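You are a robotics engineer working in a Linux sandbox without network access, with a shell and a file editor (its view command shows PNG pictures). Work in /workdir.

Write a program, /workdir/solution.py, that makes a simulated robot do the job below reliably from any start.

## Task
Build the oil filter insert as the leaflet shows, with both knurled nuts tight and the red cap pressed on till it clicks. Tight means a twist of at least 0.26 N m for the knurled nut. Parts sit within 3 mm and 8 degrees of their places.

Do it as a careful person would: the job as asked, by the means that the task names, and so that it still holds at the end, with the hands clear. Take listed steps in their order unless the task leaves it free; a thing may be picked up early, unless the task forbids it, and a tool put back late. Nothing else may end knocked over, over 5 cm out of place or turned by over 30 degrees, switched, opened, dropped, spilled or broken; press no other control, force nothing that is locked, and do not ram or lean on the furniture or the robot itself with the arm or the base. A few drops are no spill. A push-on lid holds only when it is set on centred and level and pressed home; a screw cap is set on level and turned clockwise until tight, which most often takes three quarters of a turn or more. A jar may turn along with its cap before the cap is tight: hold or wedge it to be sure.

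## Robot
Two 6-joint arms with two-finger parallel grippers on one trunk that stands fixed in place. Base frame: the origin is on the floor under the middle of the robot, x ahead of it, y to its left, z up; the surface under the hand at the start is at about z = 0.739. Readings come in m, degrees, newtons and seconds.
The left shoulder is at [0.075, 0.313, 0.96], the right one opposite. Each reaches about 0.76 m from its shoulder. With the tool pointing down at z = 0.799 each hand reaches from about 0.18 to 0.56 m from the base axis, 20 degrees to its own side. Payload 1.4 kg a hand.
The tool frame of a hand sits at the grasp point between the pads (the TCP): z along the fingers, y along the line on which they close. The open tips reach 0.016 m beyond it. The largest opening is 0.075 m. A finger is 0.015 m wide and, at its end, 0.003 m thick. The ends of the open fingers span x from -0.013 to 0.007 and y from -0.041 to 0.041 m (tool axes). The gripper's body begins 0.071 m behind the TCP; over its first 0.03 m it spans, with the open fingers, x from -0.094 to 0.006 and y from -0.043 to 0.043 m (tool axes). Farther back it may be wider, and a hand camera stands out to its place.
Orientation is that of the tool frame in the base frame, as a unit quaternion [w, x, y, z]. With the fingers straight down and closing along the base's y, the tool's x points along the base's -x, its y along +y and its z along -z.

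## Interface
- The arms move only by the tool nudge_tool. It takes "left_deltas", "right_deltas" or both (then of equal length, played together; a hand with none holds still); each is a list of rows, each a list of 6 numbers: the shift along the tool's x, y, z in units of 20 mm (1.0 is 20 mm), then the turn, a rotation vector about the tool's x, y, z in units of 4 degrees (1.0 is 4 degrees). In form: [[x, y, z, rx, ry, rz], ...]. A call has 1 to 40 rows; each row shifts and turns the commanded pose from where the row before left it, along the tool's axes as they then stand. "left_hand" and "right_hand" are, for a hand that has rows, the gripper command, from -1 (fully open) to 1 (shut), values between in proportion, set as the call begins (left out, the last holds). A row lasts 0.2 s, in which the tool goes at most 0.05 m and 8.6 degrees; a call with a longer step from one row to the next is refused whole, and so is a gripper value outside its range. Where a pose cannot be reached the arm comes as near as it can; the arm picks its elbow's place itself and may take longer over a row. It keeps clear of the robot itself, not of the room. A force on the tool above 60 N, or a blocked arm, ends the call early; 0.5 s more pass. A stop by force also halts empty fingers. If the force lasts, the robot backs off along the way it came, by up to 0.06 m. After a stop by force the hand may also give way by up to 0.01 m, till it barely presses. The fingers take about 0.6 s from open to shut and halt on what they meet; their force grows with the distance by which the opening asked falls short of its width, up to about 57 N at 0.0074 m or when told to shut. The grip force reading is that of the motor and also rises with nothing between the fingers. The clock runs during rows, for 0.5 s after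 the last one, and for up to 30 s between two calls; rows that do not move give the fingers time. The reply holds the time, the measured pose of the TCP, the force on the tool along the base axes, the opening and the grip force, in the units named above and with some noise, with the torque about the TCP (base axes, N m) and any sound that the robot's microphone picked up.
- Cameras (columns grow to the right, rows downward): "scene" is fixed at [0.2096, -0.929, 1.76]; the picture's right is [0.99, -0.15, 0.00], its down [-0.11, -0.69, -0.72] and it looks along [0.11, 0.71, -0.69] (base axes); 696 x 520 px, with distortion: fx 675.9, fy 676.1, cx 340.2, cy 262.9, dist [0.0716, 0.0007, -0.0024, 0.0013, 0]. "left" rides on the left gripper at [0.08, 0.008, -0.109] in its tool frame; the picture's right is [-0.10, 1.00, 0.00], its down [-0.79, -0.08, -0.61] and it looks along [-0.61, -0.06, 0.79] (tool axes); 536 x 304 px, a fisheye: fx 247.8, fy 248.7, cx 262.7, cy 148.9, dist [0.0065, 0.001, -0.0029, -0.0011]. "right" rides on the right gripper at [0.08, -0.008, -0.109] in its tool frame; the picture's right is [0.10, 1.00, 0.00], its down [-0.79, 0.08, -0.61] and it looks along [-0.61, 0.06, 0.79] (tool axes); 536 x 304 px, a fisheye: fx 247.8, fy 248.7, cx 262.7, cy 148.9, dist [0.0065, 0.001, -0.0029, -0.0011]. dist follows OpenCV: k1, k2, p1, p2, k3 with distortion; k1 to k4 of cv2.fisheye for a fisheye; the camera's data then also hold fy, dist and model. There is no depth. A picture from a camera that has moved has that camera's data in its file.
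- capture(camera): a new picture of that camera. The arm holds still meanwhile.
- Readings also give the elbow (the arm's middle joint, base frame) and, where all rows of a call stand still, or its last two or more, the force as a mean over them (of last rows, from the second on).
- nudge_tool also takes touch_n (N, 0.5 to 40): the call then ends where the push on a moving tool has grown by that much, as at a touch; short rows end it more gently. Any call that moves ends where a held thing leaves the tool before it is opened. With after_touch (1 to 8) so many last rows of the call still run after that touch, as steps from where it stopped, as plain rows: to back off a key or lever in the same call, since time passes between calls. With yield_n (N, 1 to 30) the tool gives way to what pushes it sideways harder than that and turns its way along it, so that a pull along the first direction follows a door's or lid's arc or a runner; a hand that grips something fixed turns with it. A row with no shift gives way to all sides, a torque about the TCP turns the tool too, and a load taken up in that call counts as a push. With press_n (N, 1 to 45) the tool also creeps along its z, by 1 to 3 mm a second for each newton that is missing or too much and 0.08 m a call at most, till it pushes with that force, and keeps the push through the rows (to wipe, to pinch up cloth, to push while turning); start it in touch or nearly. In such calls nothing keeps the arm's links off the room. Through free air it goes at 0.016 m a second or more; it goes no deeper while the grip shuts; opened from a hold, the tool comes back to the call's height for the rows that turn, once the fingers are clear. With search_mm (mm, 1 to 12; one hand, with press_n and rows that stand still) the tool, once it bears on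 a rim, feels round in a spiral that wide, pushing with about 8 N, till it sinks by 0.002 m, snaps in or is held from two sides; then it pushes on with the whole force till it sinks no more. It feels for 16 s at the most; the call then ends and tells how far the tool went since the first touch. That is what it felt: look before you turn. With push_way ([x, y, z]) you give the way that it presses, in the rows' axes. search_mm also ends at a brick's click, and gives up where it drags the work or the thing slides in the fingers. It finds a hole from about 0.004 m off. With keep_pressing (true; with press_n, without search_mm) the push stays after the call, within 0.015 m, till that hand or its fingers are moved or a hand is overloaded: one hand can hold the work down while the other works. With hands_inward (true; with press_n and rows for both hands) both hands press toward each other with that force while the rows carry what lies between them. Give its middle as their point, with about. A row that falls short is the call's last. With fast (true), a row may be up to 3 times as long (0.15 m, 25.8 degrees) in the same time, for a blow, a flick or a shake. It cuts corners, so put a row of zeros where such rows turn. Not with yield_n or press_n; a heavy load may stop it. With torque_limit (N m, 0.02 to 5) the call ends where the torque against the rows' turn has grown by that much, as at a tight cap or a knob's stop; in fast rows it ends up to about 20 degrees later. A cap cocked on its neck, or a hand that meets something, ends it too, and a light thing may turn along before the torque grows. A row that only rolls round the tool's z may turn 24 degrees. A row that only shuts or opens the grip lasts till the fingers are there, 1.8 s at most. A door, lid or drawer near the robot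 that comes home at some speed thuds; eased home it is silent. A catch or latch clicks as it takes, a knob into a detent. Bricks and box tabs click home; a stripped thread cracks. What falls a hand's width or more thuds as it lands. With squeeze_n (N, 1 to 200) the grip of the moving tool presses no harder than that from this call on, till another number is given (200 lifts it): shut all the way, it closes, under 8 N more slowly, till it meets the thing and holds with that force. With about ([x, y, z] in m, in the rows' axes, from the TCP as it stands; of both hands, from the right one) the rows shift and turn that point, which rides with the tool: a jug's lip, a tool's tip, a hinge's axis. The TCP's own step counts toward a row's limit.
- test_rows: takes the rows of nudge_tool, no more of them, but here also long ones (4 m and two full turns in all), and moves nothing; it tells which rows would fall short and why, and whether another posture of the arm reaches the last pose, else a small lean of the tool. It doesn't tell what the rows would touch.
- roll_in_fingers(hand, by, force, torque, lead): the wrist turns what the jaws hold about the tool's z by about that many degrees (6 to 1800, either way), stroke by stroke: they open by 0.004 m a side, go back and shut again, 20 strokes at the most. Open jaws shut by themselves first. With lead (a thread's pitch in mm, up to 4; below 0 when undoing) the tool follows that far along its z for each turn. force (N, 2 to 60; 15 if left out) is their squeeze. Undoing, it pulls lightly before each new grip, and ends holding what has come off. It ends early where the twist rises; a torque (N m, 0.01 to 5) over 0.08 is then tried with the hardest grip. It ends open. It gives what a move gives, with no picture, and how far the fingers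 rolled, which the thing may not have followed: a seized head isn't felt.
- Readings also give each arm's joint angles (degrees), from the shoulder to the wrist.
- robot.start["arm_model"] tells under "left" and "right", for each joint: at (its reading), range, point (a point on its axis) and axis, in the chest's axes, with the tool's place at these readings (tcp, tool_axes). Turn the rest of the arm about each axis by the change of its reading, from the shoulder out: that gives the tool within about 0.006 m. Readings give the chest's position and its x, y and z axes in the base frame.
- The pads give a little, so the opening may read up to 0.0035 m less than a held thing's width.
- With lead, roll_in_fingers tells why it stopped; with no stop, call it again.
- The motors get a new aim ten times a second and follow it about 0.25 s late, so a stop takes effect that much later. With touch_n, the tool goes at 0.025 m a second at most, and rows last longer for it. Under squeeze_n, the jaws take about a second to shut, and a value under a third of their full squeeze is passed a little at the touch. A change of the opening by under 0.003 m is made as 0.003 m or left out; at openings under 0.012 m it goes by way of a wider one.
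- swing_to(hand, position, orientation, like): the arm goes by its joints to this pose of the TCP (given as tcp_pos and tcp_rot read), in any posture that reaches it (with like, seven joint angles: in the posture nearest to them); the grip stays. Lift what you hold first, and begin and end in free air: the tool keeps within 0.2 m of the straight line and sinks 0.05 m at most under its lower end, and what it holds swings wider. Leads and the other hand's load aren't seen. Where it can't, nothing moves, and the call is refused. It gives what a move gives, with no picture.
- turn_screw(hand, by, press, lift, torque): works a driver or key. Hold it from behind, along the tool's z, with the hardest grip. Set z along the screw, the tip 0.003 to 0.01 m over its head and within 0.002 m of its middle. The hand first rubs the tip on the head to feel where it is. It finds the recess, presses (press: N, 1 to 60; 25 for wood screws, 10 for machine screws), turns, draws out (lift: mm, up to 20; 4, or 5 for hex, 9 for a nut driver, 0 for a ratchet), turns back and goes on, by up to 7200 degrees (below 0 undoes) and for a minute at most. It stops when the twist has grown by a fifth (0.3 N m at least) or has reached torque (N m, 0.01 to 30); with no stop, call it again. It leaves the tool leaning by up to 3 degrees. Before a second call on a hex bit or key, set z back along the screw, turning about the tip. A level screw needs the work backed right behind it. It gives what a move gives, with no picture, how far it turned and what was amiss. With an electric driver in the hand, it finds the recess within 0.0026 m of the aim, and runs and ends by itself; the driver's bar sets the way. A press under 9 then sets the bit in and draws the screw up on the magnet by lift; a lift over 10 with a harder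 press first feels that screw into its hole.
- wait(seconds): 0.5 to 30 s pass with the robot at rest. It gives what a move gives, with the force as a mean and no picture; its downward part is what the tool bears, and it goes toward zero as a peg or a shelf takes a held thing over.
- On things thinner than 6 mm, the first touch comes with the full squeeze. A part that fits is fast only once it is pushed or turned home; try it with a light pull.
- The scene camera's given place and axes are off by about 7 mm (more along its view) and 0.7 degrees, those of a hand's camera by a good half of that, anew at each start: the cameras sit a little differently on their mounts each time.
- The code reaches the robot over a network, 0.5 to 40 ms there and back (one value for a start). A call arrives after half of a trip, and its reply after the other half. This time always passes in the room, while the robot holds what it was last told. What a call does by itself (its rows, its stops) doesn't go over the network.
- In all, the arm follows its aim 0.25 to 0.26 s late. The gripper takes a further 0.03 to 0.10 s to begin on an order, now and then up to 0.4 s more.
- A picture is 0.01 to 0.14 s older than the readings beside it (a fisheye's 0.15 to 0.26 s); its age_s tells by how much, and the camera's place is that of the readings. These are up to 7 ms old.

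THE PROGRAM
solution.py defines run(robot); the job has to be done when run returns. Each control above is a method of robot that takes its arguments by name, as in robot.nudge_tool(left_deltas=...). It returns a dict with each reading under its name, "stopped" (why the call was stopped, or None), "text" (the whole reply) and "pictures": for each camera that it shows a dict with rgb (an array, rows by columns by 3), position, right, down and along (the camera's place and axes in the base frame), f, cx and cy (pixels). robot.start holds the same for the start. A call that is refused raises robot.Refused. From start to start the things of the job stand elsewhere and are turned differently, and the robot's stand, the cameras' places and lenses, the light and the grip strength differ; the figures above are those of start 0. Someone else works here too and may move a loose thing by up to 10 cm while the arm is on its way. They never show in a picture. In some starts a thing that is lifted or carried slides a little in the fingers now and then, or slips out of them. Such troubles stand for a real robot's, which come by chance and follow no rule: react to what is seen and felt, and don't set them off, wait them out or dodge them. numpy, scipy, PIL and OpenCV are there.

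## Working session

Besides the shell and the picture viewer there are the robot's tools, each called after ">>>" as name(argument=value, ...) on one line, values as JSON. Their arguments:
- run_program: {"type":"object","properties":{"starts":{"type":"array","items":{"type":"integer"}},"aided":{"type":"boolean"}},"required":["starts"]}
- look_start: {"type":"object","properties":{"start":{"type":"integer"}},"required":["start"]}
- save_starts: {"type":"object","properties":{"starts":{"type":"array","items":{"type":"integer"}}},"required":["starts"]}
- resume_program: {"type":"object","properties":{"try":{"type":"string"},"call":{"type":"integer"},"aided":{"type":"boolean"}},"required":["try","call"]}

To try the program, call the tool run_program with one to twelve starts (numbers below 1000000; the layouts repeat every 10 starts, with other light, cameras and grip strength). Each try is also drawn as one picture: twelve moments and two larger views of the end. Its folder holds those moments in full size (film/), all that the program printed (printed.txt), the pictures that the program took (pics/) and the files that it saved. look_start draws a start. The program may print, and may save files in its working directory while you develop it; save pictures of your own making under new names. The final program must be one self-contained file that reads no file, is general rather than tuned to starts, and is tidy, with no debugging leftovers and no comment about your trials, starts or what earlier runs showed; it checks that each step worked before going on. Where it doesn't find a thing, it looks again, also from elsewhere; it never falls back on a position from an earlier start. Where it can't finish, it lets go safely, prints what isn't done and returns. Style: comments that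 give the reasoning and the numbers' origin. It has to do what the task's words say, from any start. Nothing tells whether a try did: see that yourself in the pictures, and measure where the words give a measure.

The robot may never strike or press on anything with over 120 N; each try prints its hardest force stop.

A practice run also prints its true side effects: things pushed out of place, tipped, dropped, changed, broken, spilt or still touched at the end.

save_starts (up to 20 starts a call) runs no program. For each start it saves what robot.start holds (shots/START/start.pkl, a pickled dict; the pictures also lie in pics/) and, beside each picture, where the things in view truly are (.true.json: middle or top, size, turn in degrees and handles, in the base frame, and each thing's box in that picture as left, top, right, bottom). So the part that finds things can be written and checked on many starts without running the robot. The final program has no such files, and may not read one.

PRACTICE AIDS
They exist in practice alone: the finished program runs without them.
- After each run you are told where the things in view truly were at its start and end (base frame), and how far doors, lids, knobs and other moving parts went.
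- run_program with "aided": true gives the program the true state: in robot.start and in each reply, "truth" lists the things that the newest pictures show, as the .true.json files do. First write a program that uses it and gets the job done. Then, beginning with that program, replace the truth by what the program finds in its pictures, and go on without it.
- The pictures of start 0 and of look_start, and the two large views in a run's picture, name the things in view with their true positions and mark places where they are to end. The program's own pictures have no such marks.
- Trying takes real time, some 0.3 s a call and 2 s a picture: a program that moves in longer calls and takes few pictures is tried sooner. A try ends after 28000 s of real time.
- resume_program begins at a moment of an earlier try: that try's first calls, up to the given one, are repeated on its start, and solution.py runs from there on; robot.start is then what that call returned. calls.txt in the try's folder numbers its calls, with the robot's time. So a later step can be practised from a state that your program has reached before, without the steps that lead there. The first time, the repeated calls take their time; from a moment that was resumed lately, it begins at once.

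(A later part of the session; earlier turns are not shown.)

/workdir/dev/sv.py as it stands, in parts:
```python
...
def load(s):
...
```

```bash
cd /workdir; cat src/g_space.py src/h_bench.py; cat dev/main_survey.py dev/rec.py dev/sv.py dev/plot.py dev/mont.py; ls -la runs/009_start0 runs/002_start1 shots/0 shots/0/pics start0/pics pics | head -70
```

```text
# ---------------------------------------------------------------- clearance and routes
# What stands on the bench is a set of posts: upright boxes with rounded corners, given as rows of
# x, y, yaw, half length, half width, rounding radius and top. A round post has only a radius.

def post(centre, radius, top, half=(0, 0), yaw=0.0):
    return np.array([[centre[0], centre[1], yaw, *half, radius, top]])


def post_gaps(centres, radii, posts):
    """The least gap between each set of balls (sets x balls x 3) and each post, up to 4 cm."""
    gaps = np.full((len(centres), len(posts)), 40 * MM)
    x, y, z = np.moveaxis(centres.astype(np.float32), -1, 0)
    reach = (radii + 40 * MM).astype(np.float32)
    for k, (px, py, yaw, length, width, radius, top) in enumerate(posts.tolist()):
        size = reach + (radius + np.hypot(length, width))
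        i, j = np.nonzero((z - reach < top) & (abs(x - px) < size) & (abs(y - py) < size))
        if len(i):
            dx, dy, up = x[i, j] - px, y[i, j] - py, z[i, j] - top
            u = abs(dx * np.cos(yaw) + dy * np.sin(yaw)) - length
            v = abs(dy * np.cos(yaw) - dx * np.sin(yaw)) - width
            out = corner_gap(u, v) - radius
            np.minimum.at(gaps[:, k], i, corner_gap(out, up) - radii[j])
    return gaps


def corner_gap(u, v):
    return np.hypot(np.maximum(u, 0), np.maximum(v, 0)) + np.minimum(np.maximum(u, v), 0)


class Space:
    """The room that an arm has among the posts and beside the other arm."""
    APART = 30 * MM  # the robot stops short of its own limbs at about half of this

    def __init__(self, arm, posts, other=None):
        self.arm, self.posts = arm, posts
        self.others = None
        if other:
            centres, radii = other.balls(other.q, other.width)
            self.others = centres[radii > 7 * MM], radii[radii > 7 * MM] + self.APART

    def gaps(self, q, width):
        """For each posture: the gap to each post, under the fingers, under the rest, to the other arm."""
        centres, radii = self.arm.balls(q, width)
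        under = centres[..., 2] - radii
        fingers = 2 * len(FINGER_BALLS)
        apart = np.full(len(q), 40 * MM)
        if self.others:
            big = radii > 7 * MM
            between = cdist(centres[:, big].reshape(-1, 3), self.others[0]) - self.others[1]
            apart = (between.min(1).reshape(len(q), -1) - radii[big]).min(1)
        return np.c_[post_gaps(centres, radii, self.posts), under[:, :fingers].min(1),
                     under[:, fingers:].min(1), apart]

    def clearance(self, q, width):
        return self.gaps(np.atleast_2d(q), width).min(1)

    def route(self, goal, width, rng, margin=14 * MM):
        """Corner postures of a short clear way to goal, or None.

        The shortest way through a cloud of postures is tested leg by leg, and a leg that fails is
        struck out. Near its two ends the way may be as tight as these ends are.
        """
        ends = np.array([self.arm.aim, goal])
        tight = np.minimum(self.clearance(ends, width) - 2 * MM, margin)
        stride = lambda a, b: norm((a - b) * LEVERS, axis=-1)

        def clear(a, b):
            q = np.linspace(a, b, int(stride(a, b) / (10 * MM)) + 3)
            need = np.minimum((tight + 0.25 * stride(q[:, None], ends)).min(1), margin)
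            return (self.clearance(q, width) >= need).all()

        if clear(*ends):
            return [goal]
        for count in (150, 600, 1500):
            T = self.arm.model.tool(ends[0] + np.outer(rng.uniform(-0.3, 1.3, count).clip(0, 1), goal - ends[0]))
            size = rng.uniform(0.15, 1, (count, 1))
            shift = rng.uniform([-0.16, -0.1, -0.03], [0.03, 0.1, 0.22], (count, 3)) * size
            swing = Rotation.from_rotvec(rng.normal([0, -0.2, 0], [0.2, 0.3, 0.4], (count, 3)) * size)
            q, room = self.arm.model.joints(pose(T[:, :3, 3] + shift, swing.as_matrix() @ T[:, :3, :3]))
            q = q[room > 2 * DEG]
            nodes = np.vstack([ends, q[self.clearance(q, width) > margin + 3 * MM]])
            cost = stride(nodes[:, None], nodes) + 0.05  # each corner costs as much as 5 cm
            passed = set()
            for _ in range(250):
                before = dijkstra(cost, indices=1, return_predecessors=True)[1]
                way = [0]
                while before[way[-1]] >= 0:
                    way.append(before[way[-1]])
                if way[-1] != 1:
                    break
                for a, b in zip(way, way[1:]):
                    if (a, b) not in passed and not clear(nodes[a], nodes[b]):
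                        cost[a, b] = cost[b, a] = 0  # no leg
                        break
                    passed.add((a, b))
                else:
                    return list(nodes[way[1:]])
        return None


LEVERS = np.array([0.55, 0.5, 0.45, 0.28, 0.22, 0.14])  # about how far the hand goes with each joint

# ---------------------------------------------------------------- the bench as the robot knows it

class Bench:
    """Both arms, what they have found on the bench, and the ways of looking at it."""
    FIRST_GUESS = np.array([0.53, 0.07, 0.737])  # the middle of the bench's work area, in the robot's frame
    ABOVE_ALL = 0.2  # the tallest part in its rack is 0.167 high

    def __init__(self, robot):
        self.rng = np.random.default_rng(0)
        self.arms = [Arm(robot, name, self.FIRST_GUESS) for name in ("left", "right")]
        self.things, self.racks, self.views = [], [], []

    def other(self, arm):
        return self.arms[arm is self.arms[0]]

    def posts(self, arm, without=()):
        stand = arm.model.stand
        # The robot's own platform is 0.24 x 0.84 m and ends 0.067 m under the shoulders.
        platform = post(point(stand, [-0.02, -0.3 * arm.side, 0]), 20 * MM, stand[2, 3] - 0.05,
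                        (0.12, 0.42), yaw_of(stand))
        if not self.things:
            return np.vstack([platform, post((0, 0), 2.0, self.ABOVE_ALL), post((0.6, 0), 0, 0.5, (0.5, 2))])
        return np.vstack([platform])

    def space(self, arm, without=()):
        return Space(arm, self.posts(arm, without), self.other(arm))

    def go(self, arm, goal, **options):
        corners = self.space(arm).route(goal, max(arm.width, options.get("opening", 0)), self.rng)
        if corners is None:
            raise Trouble(f"the {arm.name} arm finds no clear way")
        stopped = arm.follow(corners, **options)
        if stopped:
            raise Trouble(f"the {arm.name} arm was stopped: {stopped}")

    def outlooks(self, arm, low, high, count=4000):
        """Postures with the tool between the corners low and high, turned in many ways."""
        place = self.rng.uniform(low, high, (count, 3))
        away = place - arm.model.stand[:3, 3]
        swing, lean, roll = self.rng.uniform([-60, 0, -50], [60, 65, 50], (count, 3)).T * DEG
        R = attitude(np.arctan2(away[:, 1], away[:, 0]) + swing, lean) @ turn(2, roll)
        q, room = arm.model.joints(pose(place, R))
        return q[room > 4 * DEG]

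    def roomy(self, arm, q):
        return q[self.space(arm).clearance(q, OPEN) > 20 * MM]

    def in_sight(self, arm, q, points, border=12):
        """Which points the hand's camera would have in its picture at each posture, and from how far."""
        lens = View(arm.first_picture, np.eye(4), hand_blockers(arm.width, arm.model.mount))
        seen = apply(inv(arm.model.camera(q)), points)
        sight = lens.framed(lens.pixels(seen), border)
        sight[sight] = lens.sees(seen[sight])
        return sight, norm(seen, axis=-1)

    def columns(self, without=()):
        """All that can hide something from a camera."""
        return np.vstack([ROD.columns(upright([*place, DISC_TOP]), MM) for place in ROD_PLACES])

    def sight_base(self, arm, view):
        """Improves the arm's model, and with it the view's pose, where the view shows the base."""
        prior, columns = arm.model.base_belief(arm.q), self.columns()
        doubt = np.sqrt(np.diag(np.linalg.inv(prior)))[:3].max()
        start = coarse_base(view, min(3 * doubt + 6 * MM, 0.15)) if doubt > 2 * MM else np.eye(4)
        fit = Fit([view], lambda v, T: BASE.outline(v, T, carry_columns(T, columns)), np.eye(4), prior, start,
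                  (7, 5, 3, 2, 1.5, 1.5) if doubt > 2 * MM else (3, 2, 1.5, 1.5))
        if fit.count < 60 or fit.support < 0.6:
            return False
        arm.model.add_base(arm.q, view.T, fit)
        view.T = arm.model.camera(arm.q)
        return True

    def sight_fingers(self, arm, views):
        """The fingers in the hand's own pictures tell how its camera sits."""
        own = [View(view.picture, arm.model.mount) for view in views]
        outline = lambda view, T: carried(T, finger_outline(arm.width))
        side = np.arange(-12, 13) * MM
        start, _ = best_shift(own[:3], outline, np.eye(4), grid(side, side, side[::2]))
        fit = Fit(own, outline, np.eye(4), belief(6 * MM, 0.6 * DEG), start)
        if fit.support < 0.5:
            raise Trouble(f"the {arm.name} camera does not show the fingers")
        arm.model.add_fingers(arm.model.mount, fit)

    def calibrate(self, arm, wanted=9):
        """Looks at the base from the postures that tell the most about the arm."""
        views = []
        for _ in range(3 * wanted):
            # Until the base has been seen, its place is in doubt by a hand's width.
            rim = ring(80 * MM, 8, DISC_TOP) * (1 if views else [1.6, 2, 1])
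            q = self.outlooks(arm, [-0.3, -0.35, 0.23], [0.06, 0.35, 0.36], 20000)
            eye = arm.model.camera(q)[:, :3, 3] - DISC_TOP * EZ
            q = q[(norm(eye, axis=1) < 0.43) & (eye[:, 2] > 0.58 * norm(eye, axis=1))]
            q = self.roomy(arm, q[np.argsort(-self.in_sight(arm, q, rim)[0].sum(1))[:80]])
            q = q[:50 if views else 1]
            gain = [arm.model.news(posture) - norm((posture - arm.q) * LEVERS) for posture in q]
            self.go(arm, q[np.argmax(gain)])
            view = arm.look()
            if self.sight_base(arm, view):
                views.append((arm.q, view))
            if len(views) == wanted:
                break
        else:
            raise Trouble(f"the {arm.name} camera does not find the base")
        self.sight_fingers(arm, [view for _, view in views])
        for q, view in views:
            view.T = arm.model.camera(q)
            self.views.append(view)

    def survey(self, arm, spots, times=2, most=8):
        """Takes pictures until each of the spots has been seen that many times from near by."""
        seen = np.zeros(len(spots))
        for view in self.views:
            seen += view.sees(spots, self.columns()) & (norm(spots - view.eye, axis=1) < 0.45)
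        low, high = spots[:, 1].min() - 0.1, spots[:, 1].max() + 0.1
        q = self.roomy(arm, self.outlooks(arm, [-0.32, low, 0.23], [0.08, high, 0.34]))
        sight, far = self.in_sight(arm, q, spots)
        sight &= (far < 0.45) & (arm.model.camera(q)[:, 2:3, 3] - spots[:, 2] > 0.55 * far)
        eyes = arm.model.camera(q)[:, :3, 3]
        for _ in range(most):
            gain = sight @ np.maximum(times - seen, 0) ** 2
            if gain.max() < 0.02 * len(spots):
                break
            best = np.argmax(gain * (1 - 0.3 * norm((q - arm.q) * LEVERS, axis=1)))
            self.go(arm, q[best])
            view = arm.look()
            self.sight_base(arm, view)
            self.views.append(view)
            seen += sight[best]
            sight[norm(eyes - eyes[best], axis=1) < 60 * MM] = False

    def stand_aside(self, arm):
        place = arm.model.stand[:3, 3] * [1, 1, 0] + [0.27, 0.17 * arm.side, 0.3]
        self.go(arm, arm.model.joints(pose(place, attitude(30 * DEG * arm.side, 25 * DEG)))[0])

    def get_ready(self):
        for arm in self.arms:
            place = arm.tool[:3, 3]
            arm.glide(pose([*place[:2], max(place[2], 0.26)], attitude(0, 12 * DEG)), 20 * MM, opening=OPEN)
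        for arm in self.arms:
            self.stand_aside(arm)
        for arm in self.arms:
            self.calibrate(arm)
            if arm is self.arms[0]:
                other = self.other(arm)
                other.model.given_stand = pose(point(arm.model.stand, other.foot - arm.foot))
                other.model.solve()
            ys = np.arange(0, 0.5, 0.04) * arm.side
            self.survey(arm, grid(np.arange(-0.24, 0.17, 0.04), ys, [0.015]))
            self.stand_aside(arm)

def run(robot):
    import sys,pickle,time; sys.path.insert(0,'/workdir/dev')
    from rec import Rec
    np.set_printoptions(precision=2,suppress=True,linewidth=200)
    robot=Rec(robot);b=Bench(robot);t=time.process_time()
    try: b.get_ready()
    finally:
        print('cpu',time.process_time()-t,'views',len(b.views),[len(a.model.sightings) for a in b.arms])
        pickle.dump(dict(views=[(v.picture,v.T,v.blockers) for v in b.views],models=[a.model.__dict__ for a in b.arms],log=robot.log,truth=robot.start.get('truth')),open('survey.pkl','wb'))
import pickle,time,numpy as np
class Rec:
    """proxy that counts and logs the calls"""
    def __init__(s,robot,n=0): s._r=robot;s.start=robot.start;s.Refused=robot.Refused;s.n=n;s.log=[]
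    def __getattr__(s,k):
        if k.startswith('_'): raise AttributeError(k)
        f=getattr(s._r,k)
        def call(**a):
            r=f(**a);s.n+=1
            s.log.append((s.n,k,a,{x:y for x,y in r.items() if x!='pictures'}));return r
        return call
import os;os.environ['OMP_NUM_THREADS']='1'
import lib,time,pickle
from lib import *
from mont import mont
np.set_printoptions(precision=2,suppress=True,linewidth=200)
SC=np.r_[[1e3]*3,[1/DEG]*3]
def load(s):
    d=pickle.load(open(f'/workdir/runs/009_start{s}/survey.pkl','rb'))
    V=[View(*v) for v in d['views']];M=[]
    for m in d['models']:
        a=ArmModel.__new__(ArmModel);a.__dict__=m;M.append(a)
    F=[np.array([.06,.3,.96]),np.array([.06,-.3,.96])];a,b=M[0].stand[:3,3],M[1].stand[:3,3]
    yaw=np.arctan2(*(a-b)[[1,0]])-np.pi/2;W=upright((a+b)/2,yaw)@pose(-(F[0]+F[1])/2)
    tr=[(t['name'],point(W,t['centre']),t.get('yaw',0)*DEG+yaw) for t in d['truth']]
    return V,M,W,tr,d
def draw(v,outline,s=3,box=None,col=(0,255,0),gam=1):
    uv=v.pixels(outline[:,:3]);c=uv.mean(0) if len(uv) else v.size/2
    w,h=box if box else (int(np.ptp(uv[:,0]))+24,int(np.ptp(uv[:,1]))+24)
    A=np.array([[s,0,(w/2-c[0])*s],[0,s,(h/2-c[1])*s]])
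    im=cv2.warpAffine(((v.picture['rgb'][...,::-1]/255.)**gam*255).astype(np.uint8),A,(int(w*s),int(h*s)),flags=cv2.INTER_CUBIC)
    for u in uv@A[:,:2].T+A[:,2]: cv2.circle(im,tuple((u*8).round().astype(int).tolist()),6,col,-1,cv2.LINE_AA,3)
    return im
import numpy as np,cv2
COL=[(0,0,0),(0,0,220),(0,160,0),(220,0,0),(200,0,200),(0,160,200),(160,160,0),(120,120,120)]
def panel(series,title='',W=700,H=260,x=None):
    im=np.full((H,W,3),255,np.uint8);S=[np.asarray(s,float) for s in series]
    lo=min(np.nanmin(s) for s in S);hi=max(np.nanmax(s) for s in S)+1e-9;
    X=[np.arange(len(s)) if x is None else np.asarray(x,float) for s in S];x0=min(a.min() for a in X);x1=max(a.max() for a in X)+1e-9
    def ticks(a,b):
        st=10**np.floor(np.log10((b-a)/2));st*=1 if (b-a)/st<8 else 2 if (b-a)/st<16 else 5
        return np.arange(np.ceil(a/st)*st,b,st)
    fy=lambda v:H-20-(v-lo)/(hi-lo)*(H-40);fx=lambda v:55+(v-x0)/(x1-x0)*(W-65)
    for t in ticks(lo,hi): cv2.line(im,(55,int(fy(t))),(W,int(fy(t))),(225,225,225));cv2.putText(im,'%.4g'%round(t,6),(2,int(fy(t))+4),0,.4,(0,0,0))
    for t in ticks(x0,x1): cv2.line(im,(int(fx(t)),15),(int(fx(t)),H-18),(225,225,225));cv2.putText(im,'%.4g'%round(t,6),(int(fx(t))-8,H-4),0,.4,(0,0,0))
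    for s,a,c in zip(S,X,COL):
        g=~np.isnan(s);P=np.c_[fx(a),fy(s)][g].astype(np.int32);cv2.polylines(im,[P],False,c,1,cv2.LINE_AA)
        for p in P: cv2.circle(im,(int(p[0]),int(p[1])),2,c,-1)
    cv2.putText(im,str(title),(60,13),0,.45,(0,0,0));return im
def save(ps,out,cols=2):
    while len(ps)%cols: ps.append(np.full_like(ps[0],255))
    cv2.imwrite(out,np.vstack([np.hstack(ps[i:i+cols]) for i in range(0,len(ps),cols)]))
import sys,cv2,numpy as np
def mont(ims,out,cols=3,s=1.0,labels=None):
    ims=[cv2.resize(i,None,fx=s,fy=s,interpolation=cv2.INTER_CUBIC) for i in ims]
    H=max(i.shape[0] for i in ims);W=max(i.shape[1] for i in ims)
    ims=[cv2.copyMakeBorder(i,0,H-i.shape[0],0,W-i.shape[1],0) for i in ims]
    if labels:
        for i,l in zip(ims,labels): cv2.putText(i,str(l),(3,16),0,0.5,(0,255,255),1)
    while len(ims)%cols: ims.append(np.zeros_like(ims[0]))
    cv2.imwrite(out,np.vstack([np.hstack(ims[i:i+cols]) for i in range(0,len(ims),cols)]))
if __name__=='__main__':
    out,cols,s=sys.argv[1],int(sys.argv[2]),float(sys.argv[3]);f=sys.argv[4:]
    mont([cv2.imread(x) for x in f],out,cols,s,[x.split('/')[-1][:-4] for x in f])
pics:
total 8
drwxr-xr-x  2 agent agent 4096 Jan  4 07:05 .
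drwxr-xr-x 10 agent agent 4096 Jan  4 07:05 ..

runs/002_start1:
total 12
drwxr-xr-x  3 agent agent 4096 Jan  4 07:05 .
drwxr-xr-x 21 agent agent 4096 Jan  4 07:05 ..
drwxr-xr-x  2 agent agent 4096 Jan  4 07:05 pics

runs/009_start0:
total 16848
drwxr-xr-x  2 agent agent     4096 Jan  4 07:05 .
drwxr-xr-x 21 agent agent     4096 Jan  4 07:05 ..
-rw-r--r--  1 agent agent     1863 Jan  1  1970 calls.txt
-rw-r--r--  1 agent agent  1530114 Jan  1  1970 film.png
-rw-r--r--  1 agent agent       34 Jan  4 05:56 printed.txt
-rw-r--r--  1 agent agent    47060 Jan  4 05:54 solution.py
-rw-r--r--  1 agent agent 15653717 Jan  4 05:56 survey.pkl

shots/0:
total 2032
drwxr-xr-x  3 agent agent    4096 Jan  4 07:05 .
drwxr-xr-x 22 agent agent    4096 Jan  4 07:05 ..
drwxr-xr-x  2 agent agent    4096 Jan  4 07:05 pics
-rw-r--r--  1 agent agent 2068392 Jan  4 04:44 start.pkl

shots/0/pics:
total 1096
drwxr-xr-x 2 agent agent   4096 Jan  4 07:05 .
drwxr-xr-x 3 agent agent   4096 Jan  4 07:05 ..
-rw-r--r-- 1 agent agent    273 Jan  1  1970 000_left.json
-rw-r--r-- 1 agent agent 262740 Jan  1  1970 000_left.png
-rw-r--r-- 1 agent agent   2757 Jan  1  1970 000_left.true.json
-rw-r--r-- 1 agent agent    275 Jan  1  1970 000_right.json
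-rw-r--r-- 1 agent agent 232901 Jan  1  1970 000_right.png
-rw-r--r-- 1 agent agent   2655 Jan  1  1970 000_right.true.json
-rw-r--r-- 1 agent agent    273 Jan  1  1970 000_scene.json
-rw-r--r-- 1 agent agent 588476 Jan  1  1970 000_scene.png
-rw-r--r-- 1 agent agent   2749 Jan  1  1970 000_scene.true.json

start0/pics:
total 1112
drwxr-xr-x 2 agent agent   4096 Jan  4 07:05 .
drwxr-xr-x 3 agent agent   4096 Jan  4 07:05 ..
-rw-r--r-- 1 agent agent    273 Jan  1  1970 000_left.json
-rw-r--r-- 1 agent agent 281364 Jan  1  1970 000_left.png
-rw-r--r-- 1 agent agent    275 Jan  1  1970 000_right.json
-rw-r--r-- 1 agent agent 242798 Jan  1  1970 000_right.png
-rw-r--r-- 1 agent agent    273 Jan  1  1970 000_scene.json
-rw-r--r-- 1 agent agent 587819 Jan  1  1970 000_scene.png
```

View /workdir/start0/pics/000_scene.png

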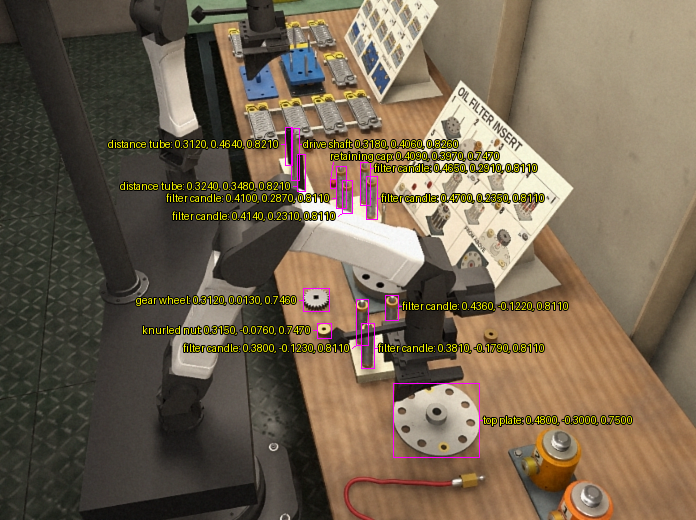

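```bash
cd /workdir; cat dev/t8.py dev/t9.py dev/t10.py; ls runs/*/ | grep -c pkl; python3 - <<'E'
import json,glob,collections
S=collections.defaultdict(set)
for f in glob.glob('shots/*/pics/*scene.true.json'):
    d=json.load(open(f))
    for t in (d if isinstance(d,list) else d['things']): S[t['name']].add(tuple(t['size']))
for k in S: print(k,S[k])
print(t)
E
ls tmp | head -80
```

```text
from sv import *
ims=[]
for s in range(10):
    V,M,W,tr,d=load(s)
    print(s,'base in robot',point(inv(W),[0,0,0])*1e3,-yaw_of(W)/DEG,'span',norm(M[0].stand[:3,3]-M[1].stand[:3,3])*1e3,'dz',(M[0].stand[2,3]-M[1].stand[2,3])*1e3,'table',[t['foot_top_z'][0] for t in d['truth'] if t['name']=='top plate'],'zero',M[0].x[6:12]/DEG,M[1].x[6:12]/DEG)
    xs=.3-np.arange(400)*.0015;ys=.56-np.arange(720)*.0015;G=grid(xs,ys,[.012])
    acc=np.zeros((len(G),3));wt=np.zeros(len(G))+1e-9;cnt=np.zeros(len(G))
    for v in V:
        Gs=G.reshape(400,720,3)[::4,::4].reshape(-1,3)
        ok=cv2.resize(v.sees(Gs).reshape(100,180).astype(np.float32),(720,400)).ravel()>.99
        dd=norm(G-v.eye,axis=1);w=ok*(v.eye[2]/dd**2)**6;cnt+=ok&(dd<.45)
        acc+=sample(v.light,v.pixels(G))*w[:,None];wt+=w
    im=((acc/wt[:,None])**(1/2.2)*255).astype(np.uint8).reshape(400,720,3)[...,::-1].copy()
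    im[(cnt<2).reshape(400,720)]//=2
    for x in (-.2,.1,.2): cv2.line(im,(0,int((.3-x)/.0015)),(719,int((.3-x)/.0015)),(0,255,255))
    for y in (-.4,.4,.5): cv2.line(im,(int((.56-y)/.0015),0),(int((.56-y)/.0015),400),(0,255,255))
    ims.append(im)
mont(ims,'../tmp/m.png',3,.92,list(range(10)))
from sv import *
ims=[]
for name,h in (('bronze bush',.029),('knurled nut',.016),('gear wheel',.014),('retaining cap',.015),('top plate',.022)):
    C=[]
    for s in range(10):
        V,M,W,tr,d=load(s)
        for n,c,y in tr:
            if n!=name: continue
            for v in V:
                P=c+ring(.03,6)
                if v.sees(P).all():
                    e=v.eye-c;C.append((norm(e),np.degrees(np.arcsin(e[2]/norm(e))),s,v.picture,v.T,c))
    for lo,hi in ((20,48),(48,60),(60,90)):
        for D,el,s,p,T,c in sorted([x for x in C if lo<x[1]<hi],key=lambda x:x[0])[:2]:
            v=View(p,T);z=unit(c-v.eye);x=unit(np.cross(z,EZ));y=np.cross(z,x);w=.035 if name!='top plate' else .085
            G=grid(np.linspace(-w,w,300),np.linspace(-w,w,300));P=c+G[:,1:]*x+G[:,:1]*y
            im=cv2.remap(p['rgb'],v.pixels(P).reshape(300,300,2).astype(np.float32),None,cv2.INTER_CUBIC)[...,::-1].copy()
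            cv2.putText(im,'s%d d%d el%d'%(s,D*1e3,el),(3,14),0,.5,(255,255,0));ims.append(im)
    while len(ims)%6: ims.append(ims[0]*0)
mont(ims,'../tmp/m.png',6)
from sv import *
def circ(V,c,rs,zs,n=24,far=.47):
    out=ring(1.,n);S=np.zeros((len(zs),len(rs)));N=S+1e-6
    for v in V:
        if norm(v.eye-c-[0,0,zs.mean()])>far or not v.sees(c+np.array([[0,0,zs[0]],[0,0,zs[-1]]])).all(): continue
        P=c+rs[None,:,None,None]*out+zs[:,None,None,None]*EZ
        ol=carried(pose(c),np.c_[out*rs.mean()+EZ*zs.mean(),np.cross(EZ,out),out,np.zeros(n)]);_,nm,_=across(v,ol)
        uv=v.pixels(P);gx,gy=(sample(s,uv) for s in v.slopes());sl=gx*nm[:,:1]+gy*nm[:,1:];cr=gy*nm[:,:1]-gx*nm[:,1:]
        e=np.sqrt(np.maximum((sl**2-cr**2).mean(-1),0));S+=(e/(e+.3)).mean(-1);N+=1
    return S/N
spec={'bronze bush':(.008,.029,.022,.034),'knurled nut':(.004,.016,.017,.021),'retaining cap':(.008,.015,.013,.02),'filter candle':(.011,.118,.016,.145),'distance tube':(.008,.132,.013,.14),'top plate':(.0075,.022,.024,.028),'gear wheel':(.006,.014,.031,.02)}
A={};POS={}
for s in (0,2,3,6,8,9):
    V,M,W,tr,d=load(s)
    for n,c,y in tr:
        if n not in spec: continue
        r,z,R,Z=spec[n];c=c*[1,1,0]
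        ol=lambda v,T:(lambda o:o[v.sees(o[:,:3])])(carried(T,circle_edge(r,z)))
        VV=[v for v in V if norm(v.eye-c)<.5]
        T,sc=best_shift(VV,ol,pose(c),grid(*[np.arange(-7,7.1,.5)*MM]*2,[-.002,0,.002]));c=T[:3,3]*[1,1,0]
        A.setdefault(n,[]).append(circ(VV,c,np.arange(.002,R,.00025),np.arange(max(-.003,Z-.045),Z,.0005)))
    c=np.array([0,.06,0]);A.setdefault('rod',[]).append(circ(V,c,np.arange(.001,.008,.00025),np.arange(.14,.185,.0005)))
spec['rod']=(0,0,0,.185)
ims=[]
for n,a in A.items():
    a=np.mean(a,0);Z=spec[n][3];z0=max(-.003,Z-.045);r0=.001 if n=='rod' else .002
    pk=np.argwhere((a==maximum_filter(a,7))&(a>.6*a.max()));print(n,[(round((r0+j*.00025)*1e3,2),round((z0+i*.0005)*1e3,1),round(float(a[i,j]),2)) for i,j in pk.tolist()])
    im=cv2.applyColorMap((cv2.resize((a-a.min())/np.ptp(a),None,fx=3,fy=6)[::-1]*255).astype(np.uint8),cv2.COLORMAP_JET);ims.append(im)
mont(ims,'../tmp/m.png',4,1,list(A))
23
filter candle {(0.022, 0.022, 0.127)}
distance tube {(0.016, 0.016, 0.1)}
bronze bush {(0.036, 0.036, 0.029)}
drive shaft {(0.024, 0.024, 0.161)}
top plate {(0.15, 0.15, 0.022)}
gear wheel {(0.054, 0.054, 0.014)}
retaining cap {(0.018, 0.018, 0.015)}
knurled nut {(0.026, 0.026, 0.016)}
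{'name': 'knurled nut', 'centre': [0.408, 0.106, 0.742], 'size': [0.026, 0.026, 0.016], 'yaw': -160.0, 'tilt': 0, 'foot_top_z': [0.734, 0.75], 'box': [344, 317, 351, 328]}
a.png
b.png
leaf.png
m.png
m0.png
m1.png
m2.png
ortho.png
p.png
poses.pkl
```

```bash
cd /workdir/dev; python3 t8.py > /dev/null; cp ../tmp/m.png ../tmp/ortho10.png; python3 t9.py
```

```text
(no output)
```

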